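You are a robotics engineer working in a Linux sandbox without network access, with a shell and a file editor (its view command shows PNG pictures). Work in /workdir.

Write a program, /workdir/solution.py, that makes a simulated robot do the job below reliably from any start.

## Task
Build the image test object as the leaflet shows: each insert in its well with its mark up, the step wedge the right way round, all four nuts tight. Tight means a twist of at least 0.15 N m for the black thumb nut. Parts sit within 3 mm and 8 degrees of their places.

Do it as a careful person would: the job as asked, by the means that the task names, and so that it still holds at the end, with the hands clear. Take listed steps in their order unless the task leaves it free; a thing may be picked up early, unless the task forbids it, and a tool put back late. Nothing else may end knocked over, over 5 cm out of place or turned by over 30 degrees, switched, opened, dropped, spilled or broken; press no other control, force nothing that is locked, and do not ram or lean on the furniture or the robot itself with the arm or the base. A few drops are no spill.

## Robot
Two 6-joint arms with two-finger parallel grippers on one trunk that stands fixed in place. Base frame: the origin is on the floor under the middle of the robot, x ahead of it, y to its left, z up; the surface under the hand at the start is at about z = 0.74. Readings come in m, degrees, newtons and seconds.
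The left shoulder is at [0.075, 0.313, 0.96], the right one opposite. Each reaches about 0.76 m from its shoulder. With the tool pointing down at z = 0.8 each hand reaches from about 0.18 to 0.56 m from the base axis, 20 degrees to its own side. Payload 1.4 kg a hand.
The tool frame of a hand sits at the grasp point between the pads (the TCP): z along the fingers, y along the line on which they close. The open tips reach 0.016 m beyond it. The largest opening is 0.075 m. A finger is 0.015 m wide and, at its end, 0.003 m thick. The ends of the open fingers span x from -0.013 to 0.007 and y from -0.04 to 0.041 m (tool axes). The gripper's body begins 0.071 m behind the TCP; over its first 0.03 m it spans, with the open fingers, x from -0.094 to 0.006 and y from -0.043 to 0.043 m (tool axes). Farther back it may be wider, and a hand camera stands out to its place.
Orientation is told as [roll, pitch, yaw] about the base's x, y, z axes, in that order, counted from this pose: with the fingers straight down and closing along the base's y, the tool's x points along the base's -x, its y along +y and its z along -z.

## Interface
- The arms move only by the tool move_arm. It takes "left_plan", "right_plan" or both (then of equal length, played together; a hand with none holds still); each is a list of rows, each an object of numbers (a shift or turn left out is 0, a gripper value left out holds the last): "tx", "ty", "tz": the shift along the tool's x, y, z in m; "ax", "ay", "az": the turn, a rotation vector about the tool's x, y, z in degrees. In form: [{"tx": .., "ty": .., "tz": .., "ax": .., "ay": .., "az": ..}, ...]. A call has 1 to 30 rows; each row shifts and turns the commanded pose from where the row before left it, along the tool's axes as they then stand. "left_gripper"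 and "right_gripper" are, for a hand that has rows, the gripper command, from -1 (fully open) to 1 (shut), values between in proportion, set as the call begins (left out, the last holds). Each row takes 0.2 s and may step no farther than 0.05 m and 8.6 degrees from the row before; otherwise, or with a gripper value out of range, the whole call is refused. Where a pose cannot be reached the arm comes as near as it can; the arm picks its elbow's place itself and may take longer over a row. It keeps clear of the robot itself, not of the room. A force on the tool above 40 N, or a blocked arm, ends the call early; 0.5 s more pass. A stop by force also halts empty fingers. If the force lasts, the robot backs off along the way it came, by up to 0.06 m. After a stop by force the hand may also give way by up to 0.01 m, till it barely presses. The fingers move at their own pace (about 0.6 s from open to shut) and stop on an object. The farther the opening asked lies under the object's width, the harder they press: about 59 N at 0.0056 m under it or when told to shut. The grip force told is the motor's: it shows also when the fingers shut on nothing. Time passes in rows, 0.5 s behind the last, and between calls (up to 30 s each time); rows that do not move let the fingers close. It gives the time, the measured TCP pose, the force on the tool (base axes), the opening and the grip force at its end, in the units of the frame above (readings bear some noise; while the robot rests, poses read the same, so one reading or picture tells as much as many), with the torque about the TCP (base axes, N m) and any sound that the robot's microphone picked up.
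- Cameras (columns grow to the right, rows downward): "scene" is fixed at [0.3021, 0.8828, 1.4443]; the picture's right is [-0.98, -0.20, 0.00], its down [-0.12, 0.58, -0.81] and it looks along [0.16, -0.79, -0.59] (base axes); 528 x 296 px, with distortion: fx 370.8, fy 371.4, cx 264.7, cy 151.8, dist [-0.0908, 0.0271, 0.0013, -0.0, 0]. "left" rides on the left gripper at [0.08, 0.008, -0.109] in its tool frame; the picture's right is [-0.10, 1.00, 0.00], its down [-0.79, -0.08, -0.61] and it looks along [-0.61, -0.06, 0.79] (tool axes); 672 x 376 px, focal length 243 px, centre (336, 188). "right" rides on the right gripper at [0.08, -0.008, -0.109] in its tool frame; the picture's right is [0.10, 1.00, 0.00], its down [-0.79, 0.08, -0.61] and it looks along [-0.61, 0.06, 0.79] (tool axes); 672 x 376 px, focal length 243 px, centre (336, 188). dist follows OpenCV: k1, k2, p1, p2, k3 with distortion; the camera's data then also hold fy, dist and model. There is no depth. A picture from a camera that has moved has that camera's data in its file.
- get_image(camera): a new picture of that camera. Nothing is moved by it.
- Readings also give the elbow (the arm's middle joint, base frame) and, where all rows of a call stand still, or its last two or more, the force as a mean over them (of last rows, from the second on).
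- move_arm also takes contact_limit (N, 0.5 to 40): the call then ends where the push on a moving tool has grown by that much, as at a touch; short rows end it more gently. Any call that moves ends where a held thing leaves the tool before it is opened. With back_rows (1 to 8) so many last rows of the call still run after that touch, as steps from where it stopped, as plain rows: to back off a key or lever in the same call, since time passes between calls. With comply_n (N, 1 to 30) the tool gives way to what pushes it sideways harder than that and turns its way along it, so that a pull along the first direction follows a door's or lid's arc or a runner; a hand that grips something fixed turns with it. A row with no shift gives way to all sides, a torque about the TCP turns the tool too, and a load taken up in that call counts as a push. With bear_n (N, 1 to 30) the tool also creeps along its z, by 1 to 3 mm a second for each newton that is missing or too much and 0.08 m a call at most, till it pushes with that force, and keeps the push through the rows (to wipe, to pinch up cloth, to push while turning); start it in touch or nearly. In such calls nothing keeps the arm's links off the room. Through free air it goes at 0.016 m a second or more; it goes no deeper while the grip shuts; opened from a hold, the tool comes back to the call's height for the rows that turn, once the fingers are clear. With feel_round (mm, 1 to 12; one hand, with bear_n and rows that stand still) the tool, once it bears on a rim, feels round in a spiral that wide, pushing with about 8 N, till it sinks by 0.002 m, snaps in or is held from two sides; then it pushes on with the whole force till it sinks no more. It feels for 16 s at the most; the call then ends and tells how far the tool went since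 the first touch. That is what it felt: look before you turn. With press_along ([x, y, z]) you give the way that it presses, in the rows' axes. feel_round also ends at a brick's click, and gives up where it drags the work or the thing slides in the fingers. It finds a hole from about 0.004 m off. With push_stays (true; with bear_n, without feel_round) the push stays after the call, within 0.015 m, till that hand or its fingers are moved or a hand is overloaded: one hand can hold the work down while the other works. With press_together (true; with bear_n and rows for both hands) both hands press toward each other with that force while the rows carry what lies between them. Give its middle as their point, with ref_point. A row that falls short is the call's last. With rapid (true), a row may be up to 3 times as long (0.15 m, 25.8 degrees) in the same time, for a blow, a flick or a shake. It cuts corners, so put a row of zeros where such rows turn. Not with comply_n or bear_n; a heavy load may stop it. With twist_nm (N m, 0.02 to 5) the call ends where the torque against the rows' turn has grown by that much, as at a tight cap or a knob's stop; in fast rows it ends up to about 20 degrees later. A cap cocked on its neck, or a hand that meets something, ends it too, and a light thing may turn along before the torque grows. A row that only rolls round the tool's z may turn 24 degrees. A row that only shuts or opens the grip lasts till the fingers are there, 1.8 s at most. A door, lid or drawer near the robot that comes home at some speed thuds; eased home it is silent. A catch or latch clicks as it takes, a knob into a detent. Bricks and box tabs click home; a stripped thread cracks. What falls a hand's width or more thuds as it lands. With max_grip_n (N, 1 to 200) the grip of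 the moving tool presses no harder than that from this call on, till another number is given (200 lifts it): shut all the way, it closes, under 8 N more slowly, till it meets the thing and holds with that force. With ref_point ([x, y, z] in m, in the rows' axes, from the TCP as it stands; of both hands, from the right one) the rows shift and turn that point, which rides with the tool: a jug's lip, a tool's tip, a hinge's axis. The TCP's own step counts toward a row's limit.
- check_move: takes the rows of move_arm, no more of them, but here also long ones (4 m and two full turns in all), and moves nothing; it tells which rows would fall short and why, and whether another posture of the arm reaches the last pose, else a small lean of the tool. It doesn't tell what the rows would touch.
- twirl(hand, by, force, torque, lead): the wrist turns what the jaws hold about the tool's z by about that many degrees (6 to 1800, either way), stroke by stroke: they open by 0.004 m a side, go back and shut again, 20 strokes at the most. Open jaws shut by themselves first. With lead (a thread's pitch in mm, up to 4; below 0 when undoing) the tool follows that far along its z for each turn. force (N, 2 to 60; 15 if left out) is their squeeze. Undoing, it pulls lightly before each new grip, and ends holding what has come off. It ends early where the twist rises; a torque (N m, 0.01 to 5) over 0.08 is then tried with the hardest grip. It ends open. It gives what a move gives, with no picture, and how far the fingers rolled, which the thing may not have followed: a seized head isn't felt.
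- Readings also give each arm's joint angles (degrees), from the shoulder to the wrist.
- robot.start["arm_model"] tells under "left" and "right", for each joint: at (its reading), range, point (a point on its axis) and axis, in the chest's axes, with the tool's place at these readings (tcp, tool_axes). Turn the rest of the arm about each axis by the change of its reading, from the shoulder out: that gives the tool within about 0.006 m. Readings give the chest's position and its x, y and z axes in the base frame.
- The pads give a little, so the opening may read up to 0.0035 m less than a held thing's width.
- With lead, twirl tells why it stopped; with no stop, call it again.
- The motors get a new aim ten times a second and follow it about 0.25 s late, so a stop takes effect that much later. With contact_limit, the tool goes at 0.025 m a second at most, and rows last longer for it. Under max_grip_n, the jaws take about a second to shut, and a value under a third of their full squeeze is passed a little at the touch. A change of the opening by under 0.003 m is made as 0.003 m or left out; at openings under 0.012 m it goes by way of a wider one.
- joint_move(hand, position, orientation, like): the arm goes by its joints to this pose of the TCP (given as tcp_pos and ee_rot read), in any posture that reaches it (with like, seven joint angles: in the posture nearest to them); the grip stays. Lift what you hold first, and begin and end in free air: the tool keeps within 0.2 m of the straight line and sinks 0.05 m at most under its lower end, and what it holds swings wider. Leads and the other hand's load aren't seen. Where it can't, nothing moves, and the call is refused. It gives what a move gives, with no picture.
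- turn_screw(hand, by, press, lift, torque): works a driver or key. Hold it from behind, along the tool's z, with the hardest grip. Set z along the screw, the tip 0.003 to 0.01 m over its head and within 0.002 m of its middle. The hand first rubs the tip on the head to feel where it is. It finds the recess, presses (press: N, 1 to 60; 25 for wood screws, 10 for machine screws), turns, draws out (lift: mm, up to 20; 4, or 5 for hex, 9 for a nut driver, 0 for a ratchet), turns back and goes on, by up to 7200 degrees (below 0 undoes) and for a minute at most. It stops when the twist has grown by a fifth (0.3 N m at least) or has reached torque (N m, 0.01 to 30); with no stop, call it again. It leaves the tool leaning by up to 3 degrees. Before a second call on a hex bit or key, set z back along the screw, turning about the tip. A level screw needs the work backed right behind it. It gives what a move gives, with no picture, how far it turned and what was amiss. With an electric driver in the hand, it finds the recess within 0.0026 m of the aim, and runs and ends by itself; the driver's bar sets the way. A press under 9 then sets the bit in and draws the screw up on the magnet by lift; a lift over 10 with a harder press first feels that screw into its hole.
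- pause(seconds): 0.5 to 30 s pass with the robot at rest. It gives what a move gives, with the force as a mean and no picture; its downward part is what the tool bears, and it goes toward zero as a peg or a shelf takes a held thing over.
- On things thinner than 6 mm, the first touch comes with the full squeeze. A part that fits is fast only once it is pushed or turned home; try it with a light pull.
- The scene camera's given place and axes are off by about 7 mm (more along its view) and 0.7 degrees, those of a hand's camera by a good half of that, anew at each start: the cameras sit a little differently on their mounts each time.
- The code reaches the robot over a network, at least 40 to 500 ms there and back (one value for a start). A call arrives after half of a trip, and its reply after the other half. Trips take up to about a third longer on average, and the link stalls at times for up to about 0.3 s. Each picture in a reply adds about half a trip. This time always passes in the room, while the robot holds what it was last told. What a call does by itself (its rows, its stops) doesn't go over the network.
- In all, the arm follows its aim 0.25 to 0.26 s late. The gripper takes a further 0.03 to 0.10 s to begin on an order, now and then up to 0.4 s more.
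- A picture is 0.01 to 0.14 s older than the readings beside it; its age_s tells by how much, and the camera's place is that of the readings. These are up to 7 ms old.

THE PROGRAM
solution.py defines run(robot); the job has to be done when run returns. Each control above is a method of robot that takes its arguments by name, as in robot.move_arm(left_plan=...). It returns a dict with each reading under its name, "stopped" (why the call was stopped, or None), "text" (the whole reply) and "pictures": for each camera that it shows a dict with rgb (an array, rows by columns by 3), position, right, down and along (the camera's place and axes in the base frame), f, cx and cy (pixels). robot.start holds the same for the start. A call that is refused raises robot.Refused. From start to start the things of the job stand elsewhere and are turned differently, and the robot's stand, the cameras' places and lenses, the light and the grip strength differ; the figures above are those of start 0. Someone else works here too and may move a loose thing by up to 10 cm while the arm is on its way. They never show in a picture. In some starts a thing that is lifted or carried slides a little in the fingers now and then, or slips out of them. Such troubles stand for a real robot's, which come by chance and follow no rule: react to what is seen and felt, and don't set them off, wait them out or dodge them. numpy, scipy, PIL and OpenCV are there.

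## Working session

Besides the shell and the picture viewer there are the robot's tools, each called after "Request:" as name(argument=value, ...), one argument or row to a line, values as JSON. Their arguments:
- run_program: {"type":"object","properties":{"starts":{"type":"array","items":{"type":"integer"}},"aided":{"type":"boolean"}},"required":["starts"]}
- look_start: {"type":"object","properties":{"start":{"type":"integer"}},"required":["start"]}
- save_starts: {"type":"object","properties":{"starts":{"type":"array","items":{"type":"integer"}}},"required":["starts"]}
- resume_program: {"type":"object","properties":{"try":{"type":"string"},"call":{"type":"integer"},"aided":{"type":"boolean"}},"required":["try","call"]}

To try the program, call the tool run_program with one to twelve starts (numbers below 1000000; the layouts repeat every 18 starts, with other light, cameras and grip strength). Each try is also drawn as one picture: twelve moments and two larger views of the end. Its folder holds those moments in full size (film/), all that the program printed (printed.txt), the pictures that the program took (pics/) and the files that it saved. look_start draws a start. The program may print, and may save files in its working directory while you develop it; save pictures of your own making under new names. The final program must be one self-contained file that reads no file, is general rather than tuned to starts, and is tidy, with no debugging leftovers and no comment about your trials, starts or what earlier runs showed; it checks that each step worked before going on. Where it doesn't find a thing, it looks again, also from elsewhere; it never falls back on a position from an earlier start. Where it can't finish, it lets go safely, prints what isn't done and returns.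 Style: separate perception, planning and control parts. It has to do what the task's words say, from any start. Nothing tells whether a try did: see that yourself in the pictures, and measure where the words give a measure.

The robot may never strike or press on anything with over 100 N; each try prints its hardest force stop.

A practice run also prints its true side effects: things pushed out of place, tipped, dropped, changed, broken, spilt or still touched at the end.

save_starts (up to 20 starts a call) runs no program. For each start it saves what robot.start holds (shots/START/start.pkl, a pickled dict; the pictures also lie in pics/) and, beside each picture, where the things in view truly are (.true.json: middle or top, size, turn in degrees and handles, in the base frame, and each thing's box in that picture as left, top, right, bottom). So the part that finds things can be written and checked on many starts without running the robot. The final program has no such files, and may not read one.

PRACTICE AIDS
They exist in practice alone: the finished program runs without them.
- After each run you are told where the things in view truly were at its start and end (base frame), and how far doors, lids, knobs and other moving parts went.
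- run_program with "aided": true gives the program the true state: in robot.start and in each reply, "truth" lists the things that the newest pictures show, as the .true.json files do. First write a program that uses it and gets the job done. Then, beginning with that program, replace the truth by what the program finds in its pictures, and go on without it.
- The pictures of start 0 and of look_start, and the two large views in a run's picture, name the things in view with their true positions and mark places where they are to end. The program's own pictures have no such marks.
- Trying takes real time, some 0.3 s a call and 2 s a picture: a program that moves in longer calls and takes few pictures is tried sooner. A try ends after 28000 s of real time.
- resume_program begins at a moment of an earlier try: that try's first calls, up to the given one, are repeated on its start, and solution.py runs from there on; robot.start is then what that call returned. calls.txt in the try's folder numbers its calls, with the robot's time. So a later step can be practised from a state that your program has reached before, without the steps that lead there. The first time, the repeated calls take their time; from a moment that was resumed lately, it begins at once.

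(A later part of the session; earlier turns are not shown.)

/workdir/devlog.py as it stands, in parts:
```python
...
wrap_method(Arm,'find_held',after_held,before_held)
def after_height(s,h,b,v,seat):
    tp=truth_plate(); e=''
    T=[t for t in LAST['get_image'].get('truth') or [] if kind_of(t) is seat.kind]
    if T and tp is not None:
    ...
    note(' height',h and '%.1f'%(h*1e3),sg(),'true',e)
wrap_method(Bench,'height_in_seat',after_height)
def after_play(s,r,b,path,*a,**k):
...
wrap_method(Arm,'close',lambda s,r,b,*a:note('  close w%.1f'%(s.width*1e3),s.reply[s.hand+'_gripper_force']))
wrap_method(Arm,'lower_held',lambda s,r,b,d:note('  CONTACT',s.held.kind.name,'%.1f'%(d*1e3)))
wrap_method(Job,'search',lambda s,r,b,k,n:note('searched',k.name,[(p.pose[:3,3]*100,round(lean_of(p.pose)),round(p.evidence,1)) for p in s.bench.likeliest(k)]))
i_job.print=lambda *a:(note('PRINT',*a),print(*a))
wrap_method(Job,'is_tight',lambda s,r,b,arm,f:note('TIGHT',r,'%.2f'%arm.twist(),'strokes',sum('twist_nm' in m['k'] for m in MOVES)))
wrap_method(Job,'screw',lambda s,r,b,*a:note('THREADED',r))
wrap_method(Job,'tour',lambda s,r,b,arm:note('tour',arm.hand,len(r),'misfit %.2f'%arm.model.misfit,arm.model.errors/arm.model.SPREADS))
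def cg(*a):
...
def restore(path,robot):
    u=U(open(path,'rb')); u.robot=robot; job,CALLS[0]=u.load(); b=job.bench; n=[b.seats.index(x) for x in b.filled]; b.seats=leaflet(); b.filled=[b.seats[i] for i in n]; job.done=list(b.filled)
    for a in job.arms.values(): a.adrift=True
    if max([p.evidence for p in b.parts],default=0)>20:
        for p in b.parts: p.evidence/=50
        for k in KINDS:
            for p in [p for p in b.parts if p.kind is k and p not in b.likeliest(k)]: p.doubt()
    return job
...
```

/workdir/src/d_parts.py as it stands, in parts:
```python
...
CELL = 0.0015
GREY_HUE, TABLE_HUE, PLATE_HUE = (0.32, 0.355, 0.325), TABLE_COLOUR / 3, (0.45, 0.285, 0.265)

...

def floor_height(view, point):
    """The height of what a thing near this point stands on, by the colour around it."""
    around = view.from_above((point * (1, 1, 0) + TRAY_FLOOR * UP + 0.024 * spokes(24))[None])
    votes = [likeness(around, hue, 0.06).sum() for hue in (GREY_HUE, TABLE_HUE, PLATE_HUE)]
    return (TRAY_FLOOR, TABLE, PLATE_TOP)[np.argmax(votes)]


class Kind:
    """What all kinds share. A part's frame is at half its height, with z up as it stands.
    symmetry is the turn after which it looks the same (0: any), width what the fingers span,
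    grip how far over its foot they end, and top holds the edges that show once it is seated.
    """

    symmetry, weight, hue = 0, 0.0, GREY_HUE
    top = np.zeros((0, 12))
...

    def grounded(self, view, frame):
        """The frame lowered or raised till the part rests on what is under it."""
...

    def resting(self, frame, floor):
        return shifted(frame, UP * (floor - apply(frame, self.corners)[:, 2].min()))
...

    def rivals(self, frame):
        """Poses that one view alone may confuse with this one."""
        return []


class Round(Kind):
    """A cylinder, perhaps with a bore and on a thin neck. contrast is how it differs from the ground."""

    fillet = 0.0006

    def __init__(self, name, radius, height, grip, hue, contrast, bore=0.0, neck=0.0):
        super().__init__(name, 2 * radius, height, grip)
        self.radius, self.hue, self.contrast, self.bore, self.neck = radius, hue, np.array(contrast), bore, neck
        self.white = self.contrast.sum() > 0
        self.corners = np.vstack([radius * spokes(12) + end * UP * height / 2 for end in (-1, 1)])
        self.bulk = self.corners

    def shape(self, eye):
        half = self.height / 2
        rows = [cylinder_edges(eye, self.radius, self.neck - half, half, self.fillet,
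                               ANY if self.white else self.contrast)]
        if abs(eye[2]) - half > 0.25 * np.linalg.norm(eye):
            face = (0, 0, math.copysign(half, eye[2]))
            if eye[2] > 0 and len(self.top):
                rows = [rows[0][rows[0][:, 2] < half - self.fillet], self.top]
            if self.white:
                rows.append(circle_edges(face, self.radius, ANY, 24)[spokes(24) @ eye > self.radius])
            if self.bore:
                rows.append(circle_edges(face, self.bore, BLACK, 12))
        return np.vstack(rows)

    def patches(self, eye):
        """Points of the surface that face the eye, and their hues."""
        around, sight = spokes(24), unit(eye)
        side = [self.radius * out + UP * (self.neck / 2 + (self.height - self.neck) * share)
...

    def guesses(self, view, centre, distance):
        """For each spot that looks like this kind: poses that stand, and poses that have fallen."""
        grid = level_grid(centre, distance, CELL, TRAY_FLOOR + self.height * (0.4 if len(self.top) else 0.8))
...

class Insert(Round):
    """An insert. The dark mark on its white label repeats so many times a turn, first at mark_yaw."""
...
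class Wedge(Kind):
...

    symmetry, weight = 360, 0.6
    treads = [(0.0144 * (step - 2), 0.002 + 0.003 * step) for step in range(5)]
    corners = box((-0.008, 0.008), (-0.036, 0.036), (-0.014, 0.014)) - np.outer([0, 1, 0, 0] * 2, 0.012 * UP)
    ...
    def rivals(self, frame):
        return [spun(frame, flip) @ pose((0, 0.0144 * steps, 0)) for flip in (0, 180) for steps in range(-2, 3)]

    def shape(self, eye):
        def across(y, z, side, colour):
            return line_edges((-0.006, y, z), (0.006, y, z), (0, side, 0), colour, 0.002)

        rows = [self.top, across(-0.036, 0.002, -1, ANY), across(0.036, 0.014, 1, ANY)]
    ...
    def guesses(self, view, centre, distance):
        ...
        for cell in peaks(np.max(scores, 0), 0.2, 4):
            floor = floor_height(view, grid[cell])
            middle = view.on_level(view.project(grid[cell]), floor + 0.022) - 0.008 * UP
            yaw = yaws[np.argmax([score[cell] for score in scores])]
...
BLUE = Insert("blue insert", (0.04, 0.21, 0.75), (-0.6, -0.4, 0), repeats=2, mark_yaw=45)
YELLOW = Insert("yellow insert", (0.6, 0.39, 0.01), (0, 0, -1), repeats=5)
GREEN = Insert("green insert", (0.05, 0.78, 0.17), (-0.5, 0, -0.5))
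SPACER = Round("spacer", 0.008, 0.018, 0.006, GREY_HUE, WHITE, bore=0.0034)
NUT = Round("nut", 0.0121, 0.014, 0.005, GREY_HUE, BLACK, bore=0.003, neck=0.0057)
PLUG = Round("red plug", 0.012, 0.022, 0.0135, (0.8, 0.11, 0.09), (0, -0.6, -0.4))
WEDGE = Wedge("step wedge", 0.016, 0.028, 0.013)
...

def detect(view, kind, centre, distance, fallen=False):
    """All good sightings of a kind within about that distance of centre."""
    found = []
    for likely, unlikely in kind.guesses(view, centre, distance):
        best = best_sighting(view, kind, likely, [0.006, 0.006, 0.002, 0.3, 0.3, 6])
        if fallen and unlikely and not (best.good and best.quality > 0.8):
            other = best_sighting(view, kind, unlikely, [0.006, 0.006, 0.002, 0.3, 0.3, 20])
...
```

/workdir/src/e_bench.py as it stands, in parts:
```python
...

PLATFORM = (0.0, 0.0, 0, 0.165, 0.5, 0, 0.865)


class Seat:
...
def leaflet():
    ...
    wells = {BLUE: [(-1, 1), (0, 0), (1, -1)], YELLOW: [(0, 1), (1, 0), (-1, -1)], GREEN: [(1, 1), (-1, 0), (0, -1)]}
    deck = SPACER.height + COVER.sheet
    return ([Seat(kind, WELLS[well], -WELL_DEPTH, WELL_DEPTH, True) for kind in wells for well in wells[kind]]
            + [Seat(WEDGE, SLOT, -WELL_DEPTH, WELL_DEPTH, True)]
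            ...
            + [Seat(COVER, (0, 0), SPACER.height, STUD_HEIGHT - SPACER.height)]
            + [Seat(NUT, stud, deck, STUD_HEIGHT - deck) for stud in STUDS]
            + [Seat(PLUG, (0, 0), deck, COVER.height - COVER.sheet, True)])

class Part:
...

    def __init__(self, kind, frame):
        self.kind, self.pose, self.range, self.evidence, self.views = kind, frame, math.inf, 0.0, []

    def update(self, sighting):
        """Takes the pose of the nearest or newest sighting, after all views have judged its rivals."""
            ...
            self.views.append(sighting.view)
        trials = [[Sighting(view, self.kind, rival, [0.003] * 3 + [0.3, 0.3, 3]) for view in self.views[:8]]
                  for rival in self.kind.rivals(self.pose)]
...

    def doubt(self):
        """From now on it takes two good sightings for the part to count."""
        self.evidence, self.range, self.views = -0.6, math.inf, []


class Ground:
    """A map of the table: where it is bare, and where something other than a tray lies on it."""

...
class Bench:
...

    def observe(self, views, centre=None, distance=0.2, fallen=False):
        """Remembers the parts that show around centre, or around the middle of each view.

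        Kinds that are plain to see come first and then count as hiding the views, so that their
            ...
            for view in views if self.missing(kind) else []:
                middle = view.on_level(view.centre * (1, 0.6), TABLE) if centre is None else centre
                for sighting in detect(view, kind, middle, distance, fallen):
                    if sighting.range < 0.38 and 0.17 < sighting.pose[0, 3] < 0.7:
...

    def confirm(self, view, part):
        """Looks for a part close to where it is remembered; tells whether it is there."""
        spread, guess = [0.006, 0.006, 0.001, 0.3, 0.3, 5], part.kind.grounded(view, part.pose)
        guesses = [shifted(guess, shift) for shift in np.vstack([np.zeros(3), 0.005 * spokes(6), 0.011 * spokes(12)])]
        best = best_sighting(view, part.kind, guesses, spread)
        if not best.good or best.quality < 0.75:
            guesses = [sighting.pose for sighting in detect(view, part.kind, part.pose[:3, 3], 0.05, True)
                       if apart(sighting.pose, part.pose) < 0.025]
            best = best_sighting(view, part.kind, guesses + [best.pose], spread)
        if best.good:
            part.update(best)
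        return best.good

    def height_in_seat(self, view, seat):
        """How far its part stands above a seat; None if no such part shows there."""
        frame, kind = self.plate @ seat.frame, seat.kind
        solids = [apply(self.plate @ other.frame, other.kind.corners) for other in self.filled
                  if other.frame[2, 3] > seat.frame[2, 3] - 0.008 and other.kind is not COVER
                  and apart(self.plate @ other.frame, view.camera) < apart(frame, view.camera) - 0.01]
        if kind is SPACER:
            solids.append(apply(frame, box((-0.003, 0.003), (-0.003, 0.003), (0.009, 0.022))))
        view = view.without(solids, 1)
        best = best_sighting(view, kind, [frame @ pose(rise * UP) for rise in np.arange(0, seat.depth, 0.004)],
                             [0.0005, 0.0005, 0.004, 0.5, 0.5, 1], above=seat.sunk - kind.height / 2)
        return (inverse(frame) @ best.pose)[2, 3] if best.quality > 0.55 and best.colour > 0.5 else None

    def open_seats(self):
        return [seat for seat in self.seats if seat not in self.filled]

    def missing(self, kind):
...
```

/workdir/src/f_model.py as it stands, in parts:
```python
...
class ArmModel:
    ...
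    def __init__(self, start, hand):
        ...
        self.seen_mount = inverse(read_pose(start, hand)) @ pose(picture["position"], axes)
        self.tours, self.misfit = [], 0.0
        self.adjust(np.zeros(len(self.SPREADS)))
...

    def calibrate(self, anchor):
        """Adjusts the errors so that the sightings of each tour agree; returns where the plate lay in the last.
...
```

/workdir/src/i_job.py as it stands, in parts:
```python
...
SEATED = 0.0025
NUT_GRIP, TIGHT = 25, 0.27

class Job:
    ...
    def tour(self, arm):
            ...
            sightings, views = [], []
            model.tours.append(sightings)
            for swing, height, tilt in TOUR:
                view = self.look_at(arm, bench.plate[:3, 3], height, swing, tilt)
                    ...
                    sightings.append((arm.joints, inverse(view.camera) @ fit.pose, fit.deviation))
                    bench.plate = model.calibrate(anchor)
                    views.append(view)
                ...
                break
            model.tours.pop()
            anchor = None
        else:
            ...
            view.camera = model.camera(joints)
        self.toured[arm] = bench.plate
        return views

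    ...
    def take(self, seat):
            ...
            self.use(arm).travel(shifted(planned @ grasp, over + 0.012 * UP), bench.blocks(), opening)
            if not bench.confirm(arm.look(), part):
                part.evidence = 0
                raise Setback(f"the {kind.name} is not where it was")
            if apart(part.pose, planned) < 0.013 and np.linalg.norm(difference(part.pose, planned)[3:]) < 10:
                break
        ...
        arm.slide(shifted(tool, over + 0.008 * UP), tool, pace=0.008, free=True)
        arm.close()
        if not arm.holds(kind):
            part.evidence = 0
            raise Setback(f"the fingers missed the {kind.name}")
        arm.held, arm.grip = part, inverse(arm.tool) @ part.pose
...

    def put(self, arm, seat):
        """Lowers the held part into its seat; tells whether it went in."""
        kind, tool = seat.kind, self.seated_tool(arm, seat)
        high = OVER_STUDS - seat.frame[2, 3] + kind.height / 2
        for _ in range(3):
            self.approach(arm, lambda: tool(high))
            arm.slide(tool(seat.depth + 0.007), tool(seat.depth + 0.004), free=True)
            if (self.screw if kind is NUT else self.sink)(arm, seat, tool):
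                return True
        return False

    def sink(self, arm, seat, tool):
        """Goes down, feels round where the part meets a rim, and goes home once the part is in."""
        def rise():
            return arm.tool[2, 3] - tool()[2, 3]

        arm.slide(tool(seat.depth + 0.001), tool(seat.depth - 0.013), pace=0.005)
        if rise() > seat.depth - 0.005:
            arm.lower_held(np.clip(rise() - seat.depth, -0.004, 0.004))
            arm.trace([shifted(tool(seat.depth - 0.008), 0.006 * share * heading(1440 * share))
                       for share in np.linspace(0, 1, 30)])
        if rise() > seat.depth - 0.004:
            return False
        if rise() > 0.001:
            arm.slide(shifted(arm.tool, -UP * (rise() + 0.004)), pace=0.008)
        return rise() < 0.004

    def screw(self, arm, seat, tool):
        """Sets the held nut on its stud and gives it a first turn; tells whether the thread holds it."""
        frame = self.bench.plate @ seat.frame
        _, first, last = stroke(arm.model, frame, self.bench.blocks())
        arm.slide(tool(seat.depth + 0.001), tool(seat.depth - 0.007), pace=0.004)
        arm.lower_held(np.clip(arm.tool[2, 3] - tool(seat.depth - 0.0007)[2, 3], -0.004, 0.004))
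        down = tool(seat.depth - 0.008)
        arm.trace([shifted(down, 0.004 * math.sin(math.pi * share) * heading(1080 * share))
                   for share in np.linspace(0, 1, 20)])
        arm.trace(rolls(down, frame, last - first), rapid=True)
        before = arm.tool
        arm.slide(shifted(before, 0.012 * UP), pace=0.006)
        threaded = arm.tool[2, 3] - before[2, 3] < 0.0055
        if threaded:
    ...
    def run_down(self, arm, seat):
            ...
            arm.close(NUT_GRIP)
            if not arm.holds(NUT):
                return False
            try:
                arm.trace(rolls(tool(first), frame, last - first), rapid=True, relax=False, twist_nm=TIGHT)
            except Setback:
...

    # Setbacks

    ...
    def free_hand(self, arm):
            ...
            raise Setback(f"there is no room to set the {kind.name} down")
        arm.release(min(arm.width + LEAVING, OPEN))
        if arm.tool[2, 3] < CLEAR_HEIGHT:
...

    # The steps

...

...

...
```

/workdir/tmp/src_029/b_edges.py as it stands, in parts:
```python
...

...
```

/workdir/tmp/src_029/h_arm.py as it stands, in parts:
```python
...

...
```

```bash
cd /workdir && cp -r src tmp/src_030 && cat > tmp/e10.py <<'E'
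exec(open('/workdir/tmp/ed.py').read())
# ---- edges
sub('b','''class EdgeMatch:''','''def crossing(eye, points, radius, bottom, top):
    """Whether the lines from eye through some points meet an upright cylinder."""
    sight = eye - points
    slope = sight[:, :2] / (sight[:, 2:] + 1e-9)
    rise = -(points[:, :2] * slope).sum(1) / (np.square(slope).sum(1) + 1e-9)
    rise = np.clip(rise, bottom - points[:, 2], top - points[:, 2])
    return np.linalg.norm(points[:, :2] + slope * rise[:, None], axis=1) < radius


class EdgeMatch:''')
# ---- parts
sub('d','GREY_HUE, TABLE_HUE, PLATE_HUE = (0.32, 0.355, 0.325), TABLE_COLOUR / 3, (0.45, 0.285, 0.265)','GREY_HUE, TABLE_HUE = (0.32, 0.355, 0.325), TABLE_COLOUR / 3')
between('d','def floor_height','class Kind','''def floor_height(view, point):
    """The height of the tray or the table near a point, by the colour around it."""
    around = view.from_above((point * (1, 1, 0) + TRAY_FLOOR * UP + 0.024 * spokes(24))[None])
    grey, green = (likeness(around, hue, 0.06).sum() for hue in (GREY_HUE, TABLE_HUE))
    return TRAY_FLOOR if grey >= green else TABLE


''')
sub('d','''    grip how far over its foot they end, and top holds the edges that show once it is seated.
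    """

    symmetry, weight, hue = 0, 0.0, GREY_HUE''','''    grip how far over its foot they end, sway how far it may tip between them, and top holds the
    edges that show once it is seated.
    """

    symmetry, weight, sway, hue = 0, 0.0, 2.0, GREY_HUE''')
between('d','    def grounded','    def resting','')
sub('d','''    def rivals(self, frame):
        """Poses that one view alone may confuse with this one."""
        return []
''','''    def rivals(self, frame):
        """Poses that one view alone may confuse with this one."""
        return []

    def lodgings(self, depth):
        """Poses, from that of its seat, in which the part may stay on its way in."""
        return [pose(rise * UP) for rise in np.arange(0, depth + 0.002, 0.004)]
''')
between('d','class Round(Kind)','    def patches','''class Round(Kind):
    """A cylinder, perhaps with a bore. contrast is how it differs from the ground."""

    fillet, neck = 0.0006, 0.0

    def __init__(self, name, radius, height, grip, hue, contrast, bore=0.0):
        super().__init__(name, 2 * radius, height, grip)
        self.radius, self.hue, self.contrast, self.bore = radius, hue, np.array(contrast), bore
        self.white = hue == GREY_HUE and self.contrast.sum() > 0
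        self.corners = np.vstack([radius * spokes(12) + end * UP * height / 2 for end in (-1, 1)])
        self.bulk = self.corners

    def outline(self, eye):
        half = self.height / 2
        return cylinder_edges(eye, self.radius, -half, half, self.fillet, ANY if self.white else self.contrast)

    def shape(self, eye):
        half, rows = self.height / 2, [self.outline(eye)]
        if abs(eye[2]) - half > 0.25 * np.linalg.norm(eye):
            face = (0, 0, math.copysign(half, eye[2]))
            if eye[2] > 0 and len(self.top):
                rows = [rows[0][rows[0][:, 2] < half - self.fillet], self.top]
            if self.white:
                rows.append(circle_edges(face, self.radius, ANY, 24)[spokes(24) @ eye > self.radius])
            if self.bore:
                rows.append(circle_edges(face, self.bore, BLACK, 12))
        return np.vstack(rows)

''')
between('d','''    def guesses(self, view, centre, distance):
        """For each spot''','class Insert','''    def guesses(self, view, centre, distance, deck):
        """For each spot that looks like this kind: poses that stand, and poses that have fallen."""
        rise = self.height * (0.4 if len(self.top) else 0.8)
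        grid = level_grid(centre, distance, CELL, (deck or TRAY_FLOOR) + rise)
        colours = view.from_above(grid)
        evidence = (whiteness(colours) if self.white else blackness(colours) if self.hue == GREY_HUE
                    else likeness(colours, self.hue, 0.19))
        for cell in peaks(cv2.GaussianBlur(evidence, (0, 0), 0.7 * self.radius / CELL), 0.13):
            pixel = view.project(grid[cell])
            floor = deck or floor_height(view, view.on_level(pixel, TRAY_FLOOR + 0.008))
            spot = view.on_level(pixel, floor + rise) * (1, 1, 0)
            away = 0.005 * unit((spot - view.eye) * (1, 1, 0))
            standing = [pose(spot + k * away + UP * (floor + self.height / 2)) for k in (0, 1, -1, 2, -2)]
            middle = view.on_level(pixel, floor + self.radius)
            fallen = [lying_pose(middle, yaw) for yaw in range(0, 180 if self.reversible else 360, 30)]
            yield standing, fallen + ([] if self.reversible else [overturned(frame) for frame in standing])


class Nut(Round):
    """A thumb nut: a wide head on a thin neck."""

    neck, neck_radius = 0.005, 0.007

    def outline(self, eye):
        half = self.height / 2
        head, neck = (self.radius, self.neck - half, half), (self.neck_radius, -half, self.neck - half)
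        outlines = [cylinder_edges(eye, *head, self.fillet, BLACK), cylinder_edges(eye, *neck, self.fillet, BLACK, 24)]
        return np.vstack([rows[~crossing(eye, rows[:, :3], *other)] for rows, other in zip(outlines, (neck, head))])


''')
sub('d','''    symmetry, weight = 360, 0.6
''','''    symmetry, weight, sway = 360, 0.6, 0.3
''')
sub('d','''        return [spun(frame, flip) @ pose((0, 0.0144 * steps, 0)) for flip in (0, 180) for steps in range(-2, 3)]
''','''        return [spun(frame, flip) @ pose((0, 0.0144 * steps, 0)) for flip in (0, 180) for steps in range(-2, 3)]

    def lodgings(self, depth):
        return super().lodgings(depth) + [pose((0, end * shift, depth / 2), turn((8 * end, 0, 0)))
                                          for end in (1, -1) for shift in (0.002, 0.004, 0.006, 0.008)]
''')
sub('d','''    def guesses(self, view, centre, distance):
        grid = level_grid(centre, distance + 0.05, CELL, TRAY_FLOOR + 0.022)''','''    def guesses(self, view, centre, distance, deck):
        grid = level_grid(centre, distance + 0.05, CELL, (deck or TRAY_FLOOR) + 0.022)''')
sub('d','            floor = floor_height(view, grid[cell])\n','            floor = deck or floor_height(view, grid[cell])\n')
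sub('d','''    def guesses(self, view, centre, distance):
        grid = level_grid(centre, distance + 0.12, CELL, TRAY_FLOOR + self.sheet)''','''    def guesses(self, view, centre, distance, deck):
        grid = level_grid(centre, distance + 0.12, CELL, (deck or TRAY_FLOOR) + self.sheet)''')
sub('d','(0.6, 0.39, 0.01), (0, 0, -1)','(0.6, 0.39, 0.01), (0.25, 0.25, -1)')
sub('d','NUT = Round("nut", 0.0121, 0.014, 0.005, GREY_HUE, BLACK, bore=0.003, neck=0.0057)','NUT = Nut("nut", 0.0122, 0.014, 0.0045, GREY_HUE, BLACK, bore=0.003)')
sub('d','(0.8, 0.11, 0.09)','(0.87, 0.07, 0.06)')
sub('d','''def detect(view, kind, centre, distance, fallen=False):
    """All good sightings of a kind within about that distance of centre."""
    found = []
    for likely, unlikely in kind.guesses(view, centre, distance):''','''def detect(view, kind, centre, distance, fallen, deck=None):
    """All good sightings of a kind within about that distance of centre: on the ground, or at a deck's height."""
    found = []
    for likely, unlikely in kind.guesses(view, centre, distance, deck):''')
sub('d','best.good and best.quality > 0.8)','best.good and best.quality > 0.85)')
# ---- bench
between('e','    def __init__(self, kind, frame):','    def update','''    def __init__(self, kind, frame, evidence=0.0):
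        self.kind, self.pose, self.evidence = kind, frame, evidence
        self.range, self.views, self.doubts = math.inf, [], 0

''')
sub('e','rival, [0.003] * 3 + [0.3, 0.3, 3])','rival, [0.003, 0.003, 0.001, 0.3, 0.3, 3])')
between('e','    def doubt(self)','class Ground','''    def doubt(self):
        """With each doubt it takes more sightings for the part to count again."""
        self.doubts += 1
        self.evidence, self.range, self.views = -0.3 * self.doubts, math.inf, []


''')
sub('e','''    def observe(self, views, centre=None, distance=0.2, fallen=False):
        """Remembers the parts that show around centre, or around the middle of each view.
''','''    def on_plate(self, frame):
        return (np.abs(apply(inverse(self.plate), frame[:3, 3])[:2]) < PLATE_HALF).all()

    def sightings(self, view, kind, centre, distance, fallen):
        """The parts of a kind that show around centre. If they may have fallen, then also on the plate."""
        found = [entry for entry in detect(view, kind, centre, distance, fallen) if not self.on_plate(entry.pose)]
        if fallen:
            deck = PLATE_TOP + (STUD_HEIGHT if kind is COVER else 0 if self.missing(COVER) else COVER_TOP)
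            found += [entry for entry in detect(view, kind, self.plate[:3, 3], 0.125, fallen, deck)
                      if self.on_plate(entry.pose)]
        rays = [unit(entry.pose[:3, 3] - view.eye) for entry in found]
        return [entry for entry, ray in zip(found, rays)
                if not any(other.score > entry.score and np.linalg.norm(ray - its) * entry.range < kind.span
                           for other, its in zip(found, rays))]

    def observe(self, views, fallen=False):
        """Remembers the parts that show in some views.
''')
sub('e','''                middle = view.on_level(view.centre * (1, 0.6), TABLE) if centre is None else centre
                for sighting in detect(view, kind, middle, distance, fallen):''','''                for sighting in self.sightings(view, kind, view.on_level(view.centre * (1, 0.6), TABLE), 0.2, fallen):''')
between('e','    def confirm','    def open_seats','''    def confirm(self, view, part):
        """Looks for a part close to where it is remembered; tells whether it is there."""
        spread, kind, guess = [0.006, 0.006, 0.001, 0.3, 0.3, 5], part.kind, part.pose
        if not self.on_plate(guess):
            guess = kind.resting(guess, floor_height(view, guess[:3, 3]))
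        guesses = [shifted(guess, shift) for shift in np.vstack([np.zeros(3), 0.005 * spokes(6), 0.011 * spokes(12)])]
        best = best_sighting(view, kind, guesses, spread)
        if not best.good or best.quality < 0.75:
            guesses = [sighting.pose for sighting in self.sightings(view, kind, guess[:3, 3], 0.05, True)
                       if apart(sighting.pose, guess) < 0.025]
            best = best_sighting(view, kind, guesses + [best.pose], spread)
        if best.good:
            part.update(best)
        return best.good

    def lodging(self, view, seat):
        """The pose of its part from that of a seat; None if no such part shows there."""
        frame, kind = self.plate @ seat.frame, seat.kind
        solids = [apply(self.plate @ other.frame, other.kind.corners) for other in self.filled
                  if other.frame[2, 3] > seat.frame[2, 3] - 0.008 and other.kind is not COVER
                  and apart(self.plate @ other.frame, view.camera) < apart(frame, view.camera) - 0.01]
        if kind is SPACER:
            solids.append(apply(frame, box((-0.003, 0.003), (-0.003, 0.003), (0.009, 0.022))))
        best = best_sighting(view.without(solids, 1), kind, [frame @ way for way in kind.lodgings(seat.depth)],
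                             [0.0005, 0.0005, 0.004, 0.5, 0.5, 1], above=seat.sunk - kind.height / 2)
        found = inverse(frame) @ best.pose
        return found if best.quality > 0.55 and best.colour > 0.5 and found[2, 3] > -0.0035 else None

''')
sub('e','PLATFORM = (0.0, 0.0, 0, 0.165, 0.5, 0, 0.865)\n','PLATFORM = (0.0, 0.0, 0, 0.165, 0.5, 0, 0.865)\nCOVER_TOP = SPACER.height + COVER.sheet\n')
sub('e','    deck = SPACER.height + COVER.sheet\n','')
sub('e','Seat(NUT, stud, deck, STUD_HEIGHT - deck)','Seat(NUT, stud, COVER_TOP, STUD_HEIGHT - COVER_TOP)')
sub('e','Seat(PLUG, (0, 0), deck,','Seat(PLUG, (0, 0), COVER_TOP,')
# ---- model
sub('f','self.tours, self.misfit = [], 0.0','self.known, self.misfit = [], 0.0')
between('f','    def calibrate','','''    def calibrate(self, sightings, anchor):
        """Adjusts the errors so that all sightings agree; returns where the plate lay in the new ones.

        A sighting holds the joints, the plate's pose in the camera and that pose's deviation.
        known pairs the earlier ones with where the plate lay, and anchor tells that for the new ones, if it can.
        """
        count, (joints, seen, _) = len(self.SPREADS), sightings[-1]
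        guess = levelled(self.camera(joints) @ seen, PLATE_TOP)

        def unpack(values):
            self.adjust(values[:count] * self.SPREADS)
            x, y, yaw = values[count:]
            return nudged(guess, np.array([x / 1000, y / 1000, 0, 0, 0, yaw])) if anchor is None else anchor

        def misfits(values):
            pairs = self.known + list(zip(sightings, itertools.repeat(unpack(values))))
            return np.concatenate([difference(self.camera(joints) @ seen, plate)
                                   / np.hypot(2 * deviation, [0.0008] * 3 + [0.2] * 3)
                                   for (joints, seen, deviation), plate in pairs] + [values[:count]])

        first = np.r_[self.errors / self.SPREADS, np.zeros(3)]
        result = least_squares(misfits, first + 1e-3, loss="soft_l1", f_scale=2, ftol=1e-3, max_nfev=15)
        self.misfit = result.fun[-count - 6 * len(sightings):-count].std()
        return unpack(result.x)
''')
E
python3 tmp/e10.py && cat > tmp/w2.py <<'E'
from dl import *
# wedge seat check over all views before the cover
S=leaflet()
for run in sys.argv[1:]:
    D=load(run); out=[]
    for l in D['log']:
        if 9 in l['filled'] and 14 not in l['filled'] and l.get('fit') is not None and not l['held']:
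            b=Bench(); b.plate=l['fit']; b.filled=[b.seats[i] for i in l['filled']]; v=mkview(l); e=apply(inverse(b.plate@S[9].frame),v.eye)
            if np.linalg.norm(e)>.24: continue
            f=b.lodging(v,b.seats[9]); out.append('%d(%.0f,%.0f,%.0f):%s'%(l['call'],*(e*100),'-' if f is None else '%.1f/%.0f'%(f[2,3]*1e3,turn_of(f[:3,:3])[0])))
    print(run,' '.join(out))
E
./r w2 030_start1 030_start2 030_start3 030_start4
```

```text
030_start1 258(-1,-9,16):-0.5/0 284(-8,-1,12):-0.7/0 286(1,-6,16):-0.2/0 312(-4,-9,16):-0.3/0 315(-9,-6,19):-0.4/0 317(-2,-9,15):-0.9/0 319(7,-16,16):-0.5/0 321(0,-2,20):0.4/-0 323(-2,3,17):-1.3/0
030_start2 216(1,10,15):5.6/-9 243(-4,0,12):- 245(-11,5,15):- 247(-3,-7,15):- 252(-1,3,18):4.7/-8 254(-7,8,14):4.1/-8 258(-11,4,19):4.1/-8 260(-11,-1,16):4.2/-8 262(-17,1,17):4.8/-9 264(-11,0,17):- 320(-16,0,17):4.7/-9 322(-11,-1,17):- 337(-18,3,14):4.8/-9 357(-12,-3,17):- 373(-12,-3,17):- 440(-2,11,15):5.2/-9 454(-11,13,16):3.8/-10 467(9,1,16):4.7/-8
030_start3 219(1,8,16):-0.1/-0 238(-5,-3,15):- 240(-12,4,16):- 253(11,7,16):-0.3/0 268(-7,7,16):- 270(-11,12,15):-0.3/-0 283(8,1,16):0.1/-0 286(-2,5,19):-0.1/-0 288(-8,9,15):-0.4/-0 292(-12,3,20):-0.2/-0 294(-11,-2,17):0.5/-7
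030_start4 293(1,7,16):-0.9/-0 306(-5,0,13):- 308(-13,4,15):- 321(9,9,16):-0.8/0 334(-8,9,16):- 336(-13,11,16):-0.6/0 349(8,-0,16):-0.3/-0 352(-4,6,19):-1.1/-0 354(-9,7,15):-0.8/-0 358(-12,2,20):-0.4/-0 360(-10,-3,16):-0.0/-0
```

```bash
cd /workdir && cat > tmp/e11.py <<'E'
exec(open('/workdir/tmp/ed.py').read())
between('h','    def twist(self)','    def close','')
between('h','    def lower_held','    def tune_camera','')
sub('h','raise Setback(self.reply["stopped"] or "a pose is out of reach")','raise Setback((self.reply["stopped"] or "a pose is out of reach").split(";")[0])')
sub('h','''    def travel(self''','''    def press(self, tools, depths, **options):
        """Goes through tool poses and bears straight down on each, as if to go so much deeper."""
        give = self.model.chain.jacobian(self.joints)[1][2] @ self.model.lean(self.joints, UP)
        self.trace(tools, push=np.outer(depths, -UP / give), relax=False, **options)

    def travel(self''')
sub('h','''[0.002, 0.0006, 0.0015, 0.5, 2, 3], axes=axes,''','''[0.0007, 0.0005, 0.0025, 0.5, kind.sway, 3], axes=axes,''')
sub('h','box((0, 0.003, -0.003), (0, -0.003))','box((0, 0.002, -0.002), (0, -0.003, -0.006))')
sub('i','NUT_GRIP, TIGHT = 25, 0.27','NUT_GRIP, NUT_OPENING, TIGHT = 25, NUT.width + 0.016, 0.24')
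sub('i','            model.tours.append(sightings)\n','')
sub('i','model.calibrate(anchor)','model.calibrate(sightings, anchor)')
sub('i','            model.tours.pop()\n','')
sub('i','''        self.toured[arm] = bench.plate
''','''        model.known += [(sighting, bench.plate) for sighting in sightings]
        self.toured[arm] = bench.plate
''')
between('i','            if not bench.confirm(arm.look(), part):','            if apart(part.pose, planned)','''            if not bench.confirm(arm.look(), part) and part.doubts < 2:
                part.doubt()
                raise Setback(f"the {kind.name} is not where it was")
''')
sub('i','''        arm.close()
        if not arm.holds(kind):
            part.evidence = 0
''','''        if arm.tool[2, 3] > tool[2, 3] + 0.003:
            arm.slide(shifted(tool, -0.001 * UP), pace=0.003, width=kind.width + LEAVING)
        arm.close()
        if not arm.holds(kind):
            part.doubt()
''')
between('i','    def put(self','    # Setbacks','''    def put(self, arm, seat):
        """Lowers the held part into its seat."""
        kind, tool = seat.kind, self.seated_tool(arm, seat)
        high = OVER_STUDS - seat.frame[2, 3] + kind.height / 2
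        for _ in range(3):
            self.approach(arm, lambda: tool(high))
            arm.slide(tool(seat.depth + 0.007), tool(seat.depth + 0.004), free=True)
            arm.press([tool(seat.depth + rise / 1000) for rise in (2.5, 1, -0.5, -1.5, -2, -2, -2, -2)],
                      np.array([0, 0, 0, 1, 4, 7, 10, 11]) / 1000)
            if (self.screw if kind is NUT else self.sink)(arm, seat, tool):
                return
        raise Setback(f"the {kind.name} did not go in")

    def sink(self, arm, seat, tool):
        """Feels round where the part may bear on a rim, and takes it home once it is in; tells whether it is."""
        def rise():
            return arm.tool[2, 3] - tool()[2, 3]

        if rise() > seat.depth - 0.005 or seat.kind is WEDGE:
            arm.press([shifted(tool(rise()), 0.006 * share * heading(1440 * share))
                       for share in np.linspace(0, 1, 30)], 0.008)
        if rise() > seat.depth - 0.004:
            return False
        if rise() > 0.001:
            arm.slide(shifted(arm.tool, -UP * (rise() + 0.004)), pace=0.008)
        return rise() < 0.004 and apart(arm.tool, tool()) < 0.007

    def screw(self, arm, seat, tool):
        """Centres the nut on its stud and gives it a first turn; tells whether the thread holds it."""
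        frame = self.bench.plate @ seat.frame
        _, first, last = stroke(arm.model, frame, self.bench.blocks())
        down = tool(arm.tool[2, 3] - tool()[2, 3])
        arm.press([shifted(down, 0.004 * math.sin(math.pi * share) * heading(1080 * share))
                   for share in np.linspace(0, 1, 20)], 0.007)
        arm.press(rolls(down, frame, last - first), 0.007, rapid=True)
        before = arm.tool
        arm.slide(shifted(before, 0.012 * UP), pace=0.006)
        threaded = arm.tool[2, 3] - before[2, 3] < 0.0055
        if threaded:
            arm.slide(before)
        return threaded

    def inspect(self, arm, seat):
        """Makes sure that a seat's part is home, if need be by looking from elsewhere too.

        A part that is not there, or stands too high and is no nut, leaves the seat open again.
        """
        bench, lodgings = self.bench, []
        for swing in (None, 40, -40):
            view = arm.look() if swing is None else self.look_at(arm, (bench.plate @ seat.frame)[:3, 3], 0.15, swing)
            if view and bench.track_plate(view):
                lodgings.append(bench.lodging(view, seat))
                if lodgings[-1] is not None and lodgings[-1][2, 3] < SEATED:
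                    return
        found = [Part(seat.kind, bench.plate @ seat.frame @ way, 1.0) for way in lodgings if way is not None]
        if lodgings and not (found and seat.kind is NUT):
            bench.filled.remove(seat)
            bench.parts += found[-1:]
        raise Setback(f"the {seat.kind.name} is not home in its seat")

    # The nuts

    @contextlib.contextmanager
    def at_nut(self, arm, seat, share):
        """Has the open fingers around the nut on a stud, so far through a stroke, and lifts them off afterwards.

        Gives the tool's pose, the nut's frame and the angle of a stroke.
        """
        bench = self.bench
        _, first, last = stroke(arm.model, bench.plate @ seat.frame, bench.blocks())
        grasp = seat.frame @ grasp_pose(NUT, first + share * (last - first), 0)
        self.approach(arm, lambda: shifted(bench.plate @ grasp, 0.028 * UP), NUT_OPENING)
        arm.slide(shifted(bench.plate @ grasp, 0.024 * UP), bench.plate @ grasp, free=True)
        with contextlib.suppress(Setback):
            yield bench.plate @ grasp, bench.plate @ seat.frame, last - first
        arm.release(NUT_OPENING)
        arm.slide(shifted(arm.tool, 0.03 * UP), pace=0.015)

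    def run_down(self, arm, seat):
        """Turns the nut on a stud in quick strokes till it resists."""
        with self.at_nut(arm, seat, 0) as (tool, frame, angle):
            onward = rolls(tool, frame, angle)
            for _ in range(16):
                arm.close(NUT_GRIP)
                if not arm.holds(NUT):
                    break
                arm.press(onward, 0.004, rapid=True, twist_nm=TIGHT)
                arm.trace([arm.tool] + rolls(onward[-1], frame, -angle), width=NUT_OPENING, rapid=True, relax=False)

    def pull_tight(self, arm, seat):
        """Turns the nut on a stud slowly, with the hardest grip, till it stands the twist."""
        with self.at_nut(arm, seat, 0.5) as (tool, frame, _):
            arm.close(200)
            arm.trace([rolls(arm.tool, frame, -0.75 * step)[-1] for step in range(1, 29)], relax=False, twist_nm=TIGHT)
        if not arm.resisted:
            raise Setback("the nut is not tight yet")

    def tighten(self, seat):
        """Tightens the nut on a stud, with the arm at work unless the other does it much more easily."""
        frame, blocks = self.bench.plate @ seat.frame, self.bench.blocks()
        arm = self.use(self.arms[min(self.arms, key=lambda model: stroke(model, frame, blocks)[0]
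                                     - (model is self.active.model))])
        self.run_down(arm, seat)
        self.inspect(arm, seat)
        self.pull_tight(arm, seat)

''')
sub('i','''        with self.at_nut(arm, seat, 0.5) as (tool, frame, _):
            arm.close(200)
            arm.trace([rolls(arm.tool, frame, -0.75 * step)[-1] for step in range(1, 29)], relax=False, twist_nm=TIGHT)
        if not arm.resisted:
            raise Setback("the nut is not tight yet")
''','''        with self.at_nut(arm, seat, 0.5) as (_, frame, _):
            arm.close(200)
            tight = arm.twist([rolls(arm.tool, frame, -0.75 * step)[-1] for step in range(1, 29)], 0.0, TIGHT)
            if not (tight and arm.holds(NUT)):
                raise Setback("the nut is not tight yet")
''')
sub('i','''        with contextlib.suppress(Setback):
            yield bench.plate @ grasp, bench.plate @ seat.frame, last - first
''','''        yield bench.plate @ grasp, bench.plate @ seat.frame, last - first
''')
sub('i','''        with self.at_nut(arm, seat, 0) as (tool, frame, angle):
''','''        with self.at_nut(arm, seat, 0) as (tool, frame, angle), contextlib.suppress(Setback):
''')
sub('i','''                if not arm.holds(NUT):
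                    break
                arm.press(onward, 0.004, rapid=True, twist_nm=TIGHT)
''','''                if not arm.holds(NUT) or arm.twist(onward, 0.004, TIGHT, rapid=True):
                    break
''')
sub('h','''    def travel(self''','''    def twist(self, tools, depth, torque, **options):
        """Presses through tool poses that turn what the fingers hold; tells whether that resisted with a torque."""
        try:
            self.press(tools, depth, twist_nm=torque, **options)
        except Setback as setback:
            if "torque grew" in str(setback):
                return True
            raise
        return False

    def travel(self''')
sub('i','''        arm.release(min(arm.width + LEAVING, OPEN))
''','''        arm.release(np.clip(arm.width + LEAVING, 0.02, OPEN))
''')
between('i','    # The steps','    def withdraw','''    def recover(self, seat):
        """Frees the hand after a setback and looks for a part that is lost, first in its seat."""
        bench, arm, kind = self.bench, self.active, seat.kind
        tool = arm.tool
        self.free_hand(arm)
        if len(bench.likeliest(kind)) < bench.missing(kind) and apart(tool, bench.plate @ seat.frame) < 0.08:
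            if seat not in bench.filled:
                bench.filled.append(seat)
                with contextlib.suppress(Setback):
                    self.inspect(arm, seat)
        self.search(kind, tool[:3, 3])

    # The steps

    def fill(self, seat):
        """Brings a part into a seat, or else to where it can be taken for that."""
        if not self.bench.likeliest(seat.kind):
            self.search(seat.kind, WORK_CENTRE)
        if not self.bench.filled:
            self.bring_plate()
        arm, spot = self.take(seat)
        if spot is None:
            self.put(arm, seat)
            self.let_go(arm)
            self.bench.filled.append(seat)
        else:
            self.set_down(arm, spot)

    def complete(self, seat):
        """Works on a seat till it is done, and recovers from setbacks."""
        troubled = False
        for _ in range(16):
            try:
                if troubled:
                    self.recover(seat)
                troubled = False
                if seat not in self.bench.filled:
                    self.fill(seat)
                if seat in self.bench.filled:
                    self.tighten(seat) if seat.kind is NUT else self.inspect(self.active, seat)
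                    return self.done.append(seat)
            except Setback as setback:
                print(f"Trying again: {setback}.")
                troubled = True
        raise Setback(f"the {seat.kind.name} could not be put in")

''')
# dev log
sub('devlog.py','''def after_height(s,h,b,v,seat):
''','''def after_height(s,h,b,v,seat):
    h=None if h is None else h[2,3]
''')
sub('devlog.py',"wrap_method(Bench,'height_in_seat',after_height)","wrap_method(Bench,'lodging',after_height)")
between('devlog.py',"wrap_method(Arm,'lower_held'","wrap_method(Job,'search'",'''def contact(s,arm,seat,tool): note('  CONTACT',seat.kind.name,'%.1f'%((arm.tool[2,3]-tool(seat.depth)[2,3])*1e3),'off',(arm.tool-tool())[:2,3]*1e3)
wrap_method(Job,'sink',lambda s,r,b,arm,seat,tool:note('  SUNK',r,(arm.tool-tool())[:3,3]*1e3),contact)
''')
between('devlog.py',"wrap_method(Job,'is_tight'","wrap_method(Job,'tour'",'''wrap_method(Job,'pull_tight',lambda s,r,b,arm,f:note('TIGHT strokes',sum('twist_nm' in m['k'] for m in MOVES)))
wrap_method(Job,'screw',lambda s,r,b,*a:note('THREADED',r),contact)
''')
sub('devlog.py',"    for a in job.arms.values(): a.adrift=True\n","""    for a in job.arms.values():
        a.adrift=True; m=a.model
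        if not hasattr(m,'known'): m.known=[(s,levelled(m.camera(t[-1][0])@t[-1][1],PLATE_TOP)) for t in m.tours for s in t]
    for p in b.parts: p.doubts=getattr(p,'doubts',0)
""")
E
python3 tmp/e11.py && cd /tmp && python3 -c "
import sys; sys.path[:0]=['/workdir','/workdir/src']; import devlog" && cd /workdir && cat > tmp/p4.py <<'E'
from dl import *
import re
# nut in hand: predicted minus felt height with the present estimator
for run in sys.argv[1:]:
  D=load(run); C={int(m[1]):float(m[2]) for m in re.finditer(r'\[(\d+) \d+s\] +CONTACT nut (\S+)',open('/workdir/runs/%s/dev.txt'%run).read())}; last=-99
  for l in D['log']:
    if l['held']!='nut' or 'grip2' not in l: continue
    again=l['call']-last<12; last=l['call']; c=C.get(l['call']+2)
    if again or c is None or c==4: continue
    v=mkview(l); guess=l['tool']@l['grip']; axes=turn((0,0,bearing(l['tool'][:3,1])-90))
    b=max([Sighting(v,NUT,guess,[.0007,.0005,.0025,.5,2,3],axes=axes,start=shifted(guess,axes@(x,0,z))) for x,z in box((0,.002,-.002),(0,-.003,-.006))],key=lambda t:t.score)
    old=l['tool']@l['grip2']; print(run[-1],l['call'],'q%.2f'%b.quality,'felt lower than old %.1f prior %.1f new %.1f'%(c,c+(guess-old)[2,3]*1e3,c+(b.pose-old)[2,3]*1e3),'x: prior-old %.1f new-old %.1f'%((axes.T@(guess-old)[:3,3])[0]*1e3,(axes.T@(b.pose-old)[:3,3])[0]*1e3))
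E
./r p4 030_start1 030_start2 030_start3 030_start4
```

```text
1 342 q0.55 felt lower than old 2.4 prior 1.3 new 1.6 x: prior-old 0.7 new-old 0.7
1 428 q0.86 felt lower than old 2.9 prior 1.6 new 1.0 x: prior-old 1.8 new-old 1.4
1 542 q0.70 felt lower than old 2.8 prior 0.9 new 1.6 x: prior-old 1.2 new-old 1.0
1 613 q0.65 felt lower than old 1.5 prior 0.2 new 0.3 x: prior-old 1.2 new-old 1.1
2 487 q0.88 felt lower than old 3.4 prior 2.6 new 1.3 x: prior-old 1.9 new-old 1.5
2 718 q0.94 felt lower than old 2.0 prior -0.3 new 1.6 x: prior-old 0.0 new-old 0.4
2 833 q0.85 felt lower than old 2.2 prior 0.8 new 0.7 x: prior-old 1.3 new-old 1.1
3 413 q0.78 felt lower than old 0.6 prior -0.3 new -1.2 x: prior-old 1.7 new-old 1.2
4 383 q0.92 felt lower than old 3.9 prior 1.7 new 3.0 x: prior-old 0.7 new-old 0.7
4 452 q0.71 felt lower than old 1.2 prior 1.5 new -1.4 x: prior-old 2.6 new-old 1.7
```

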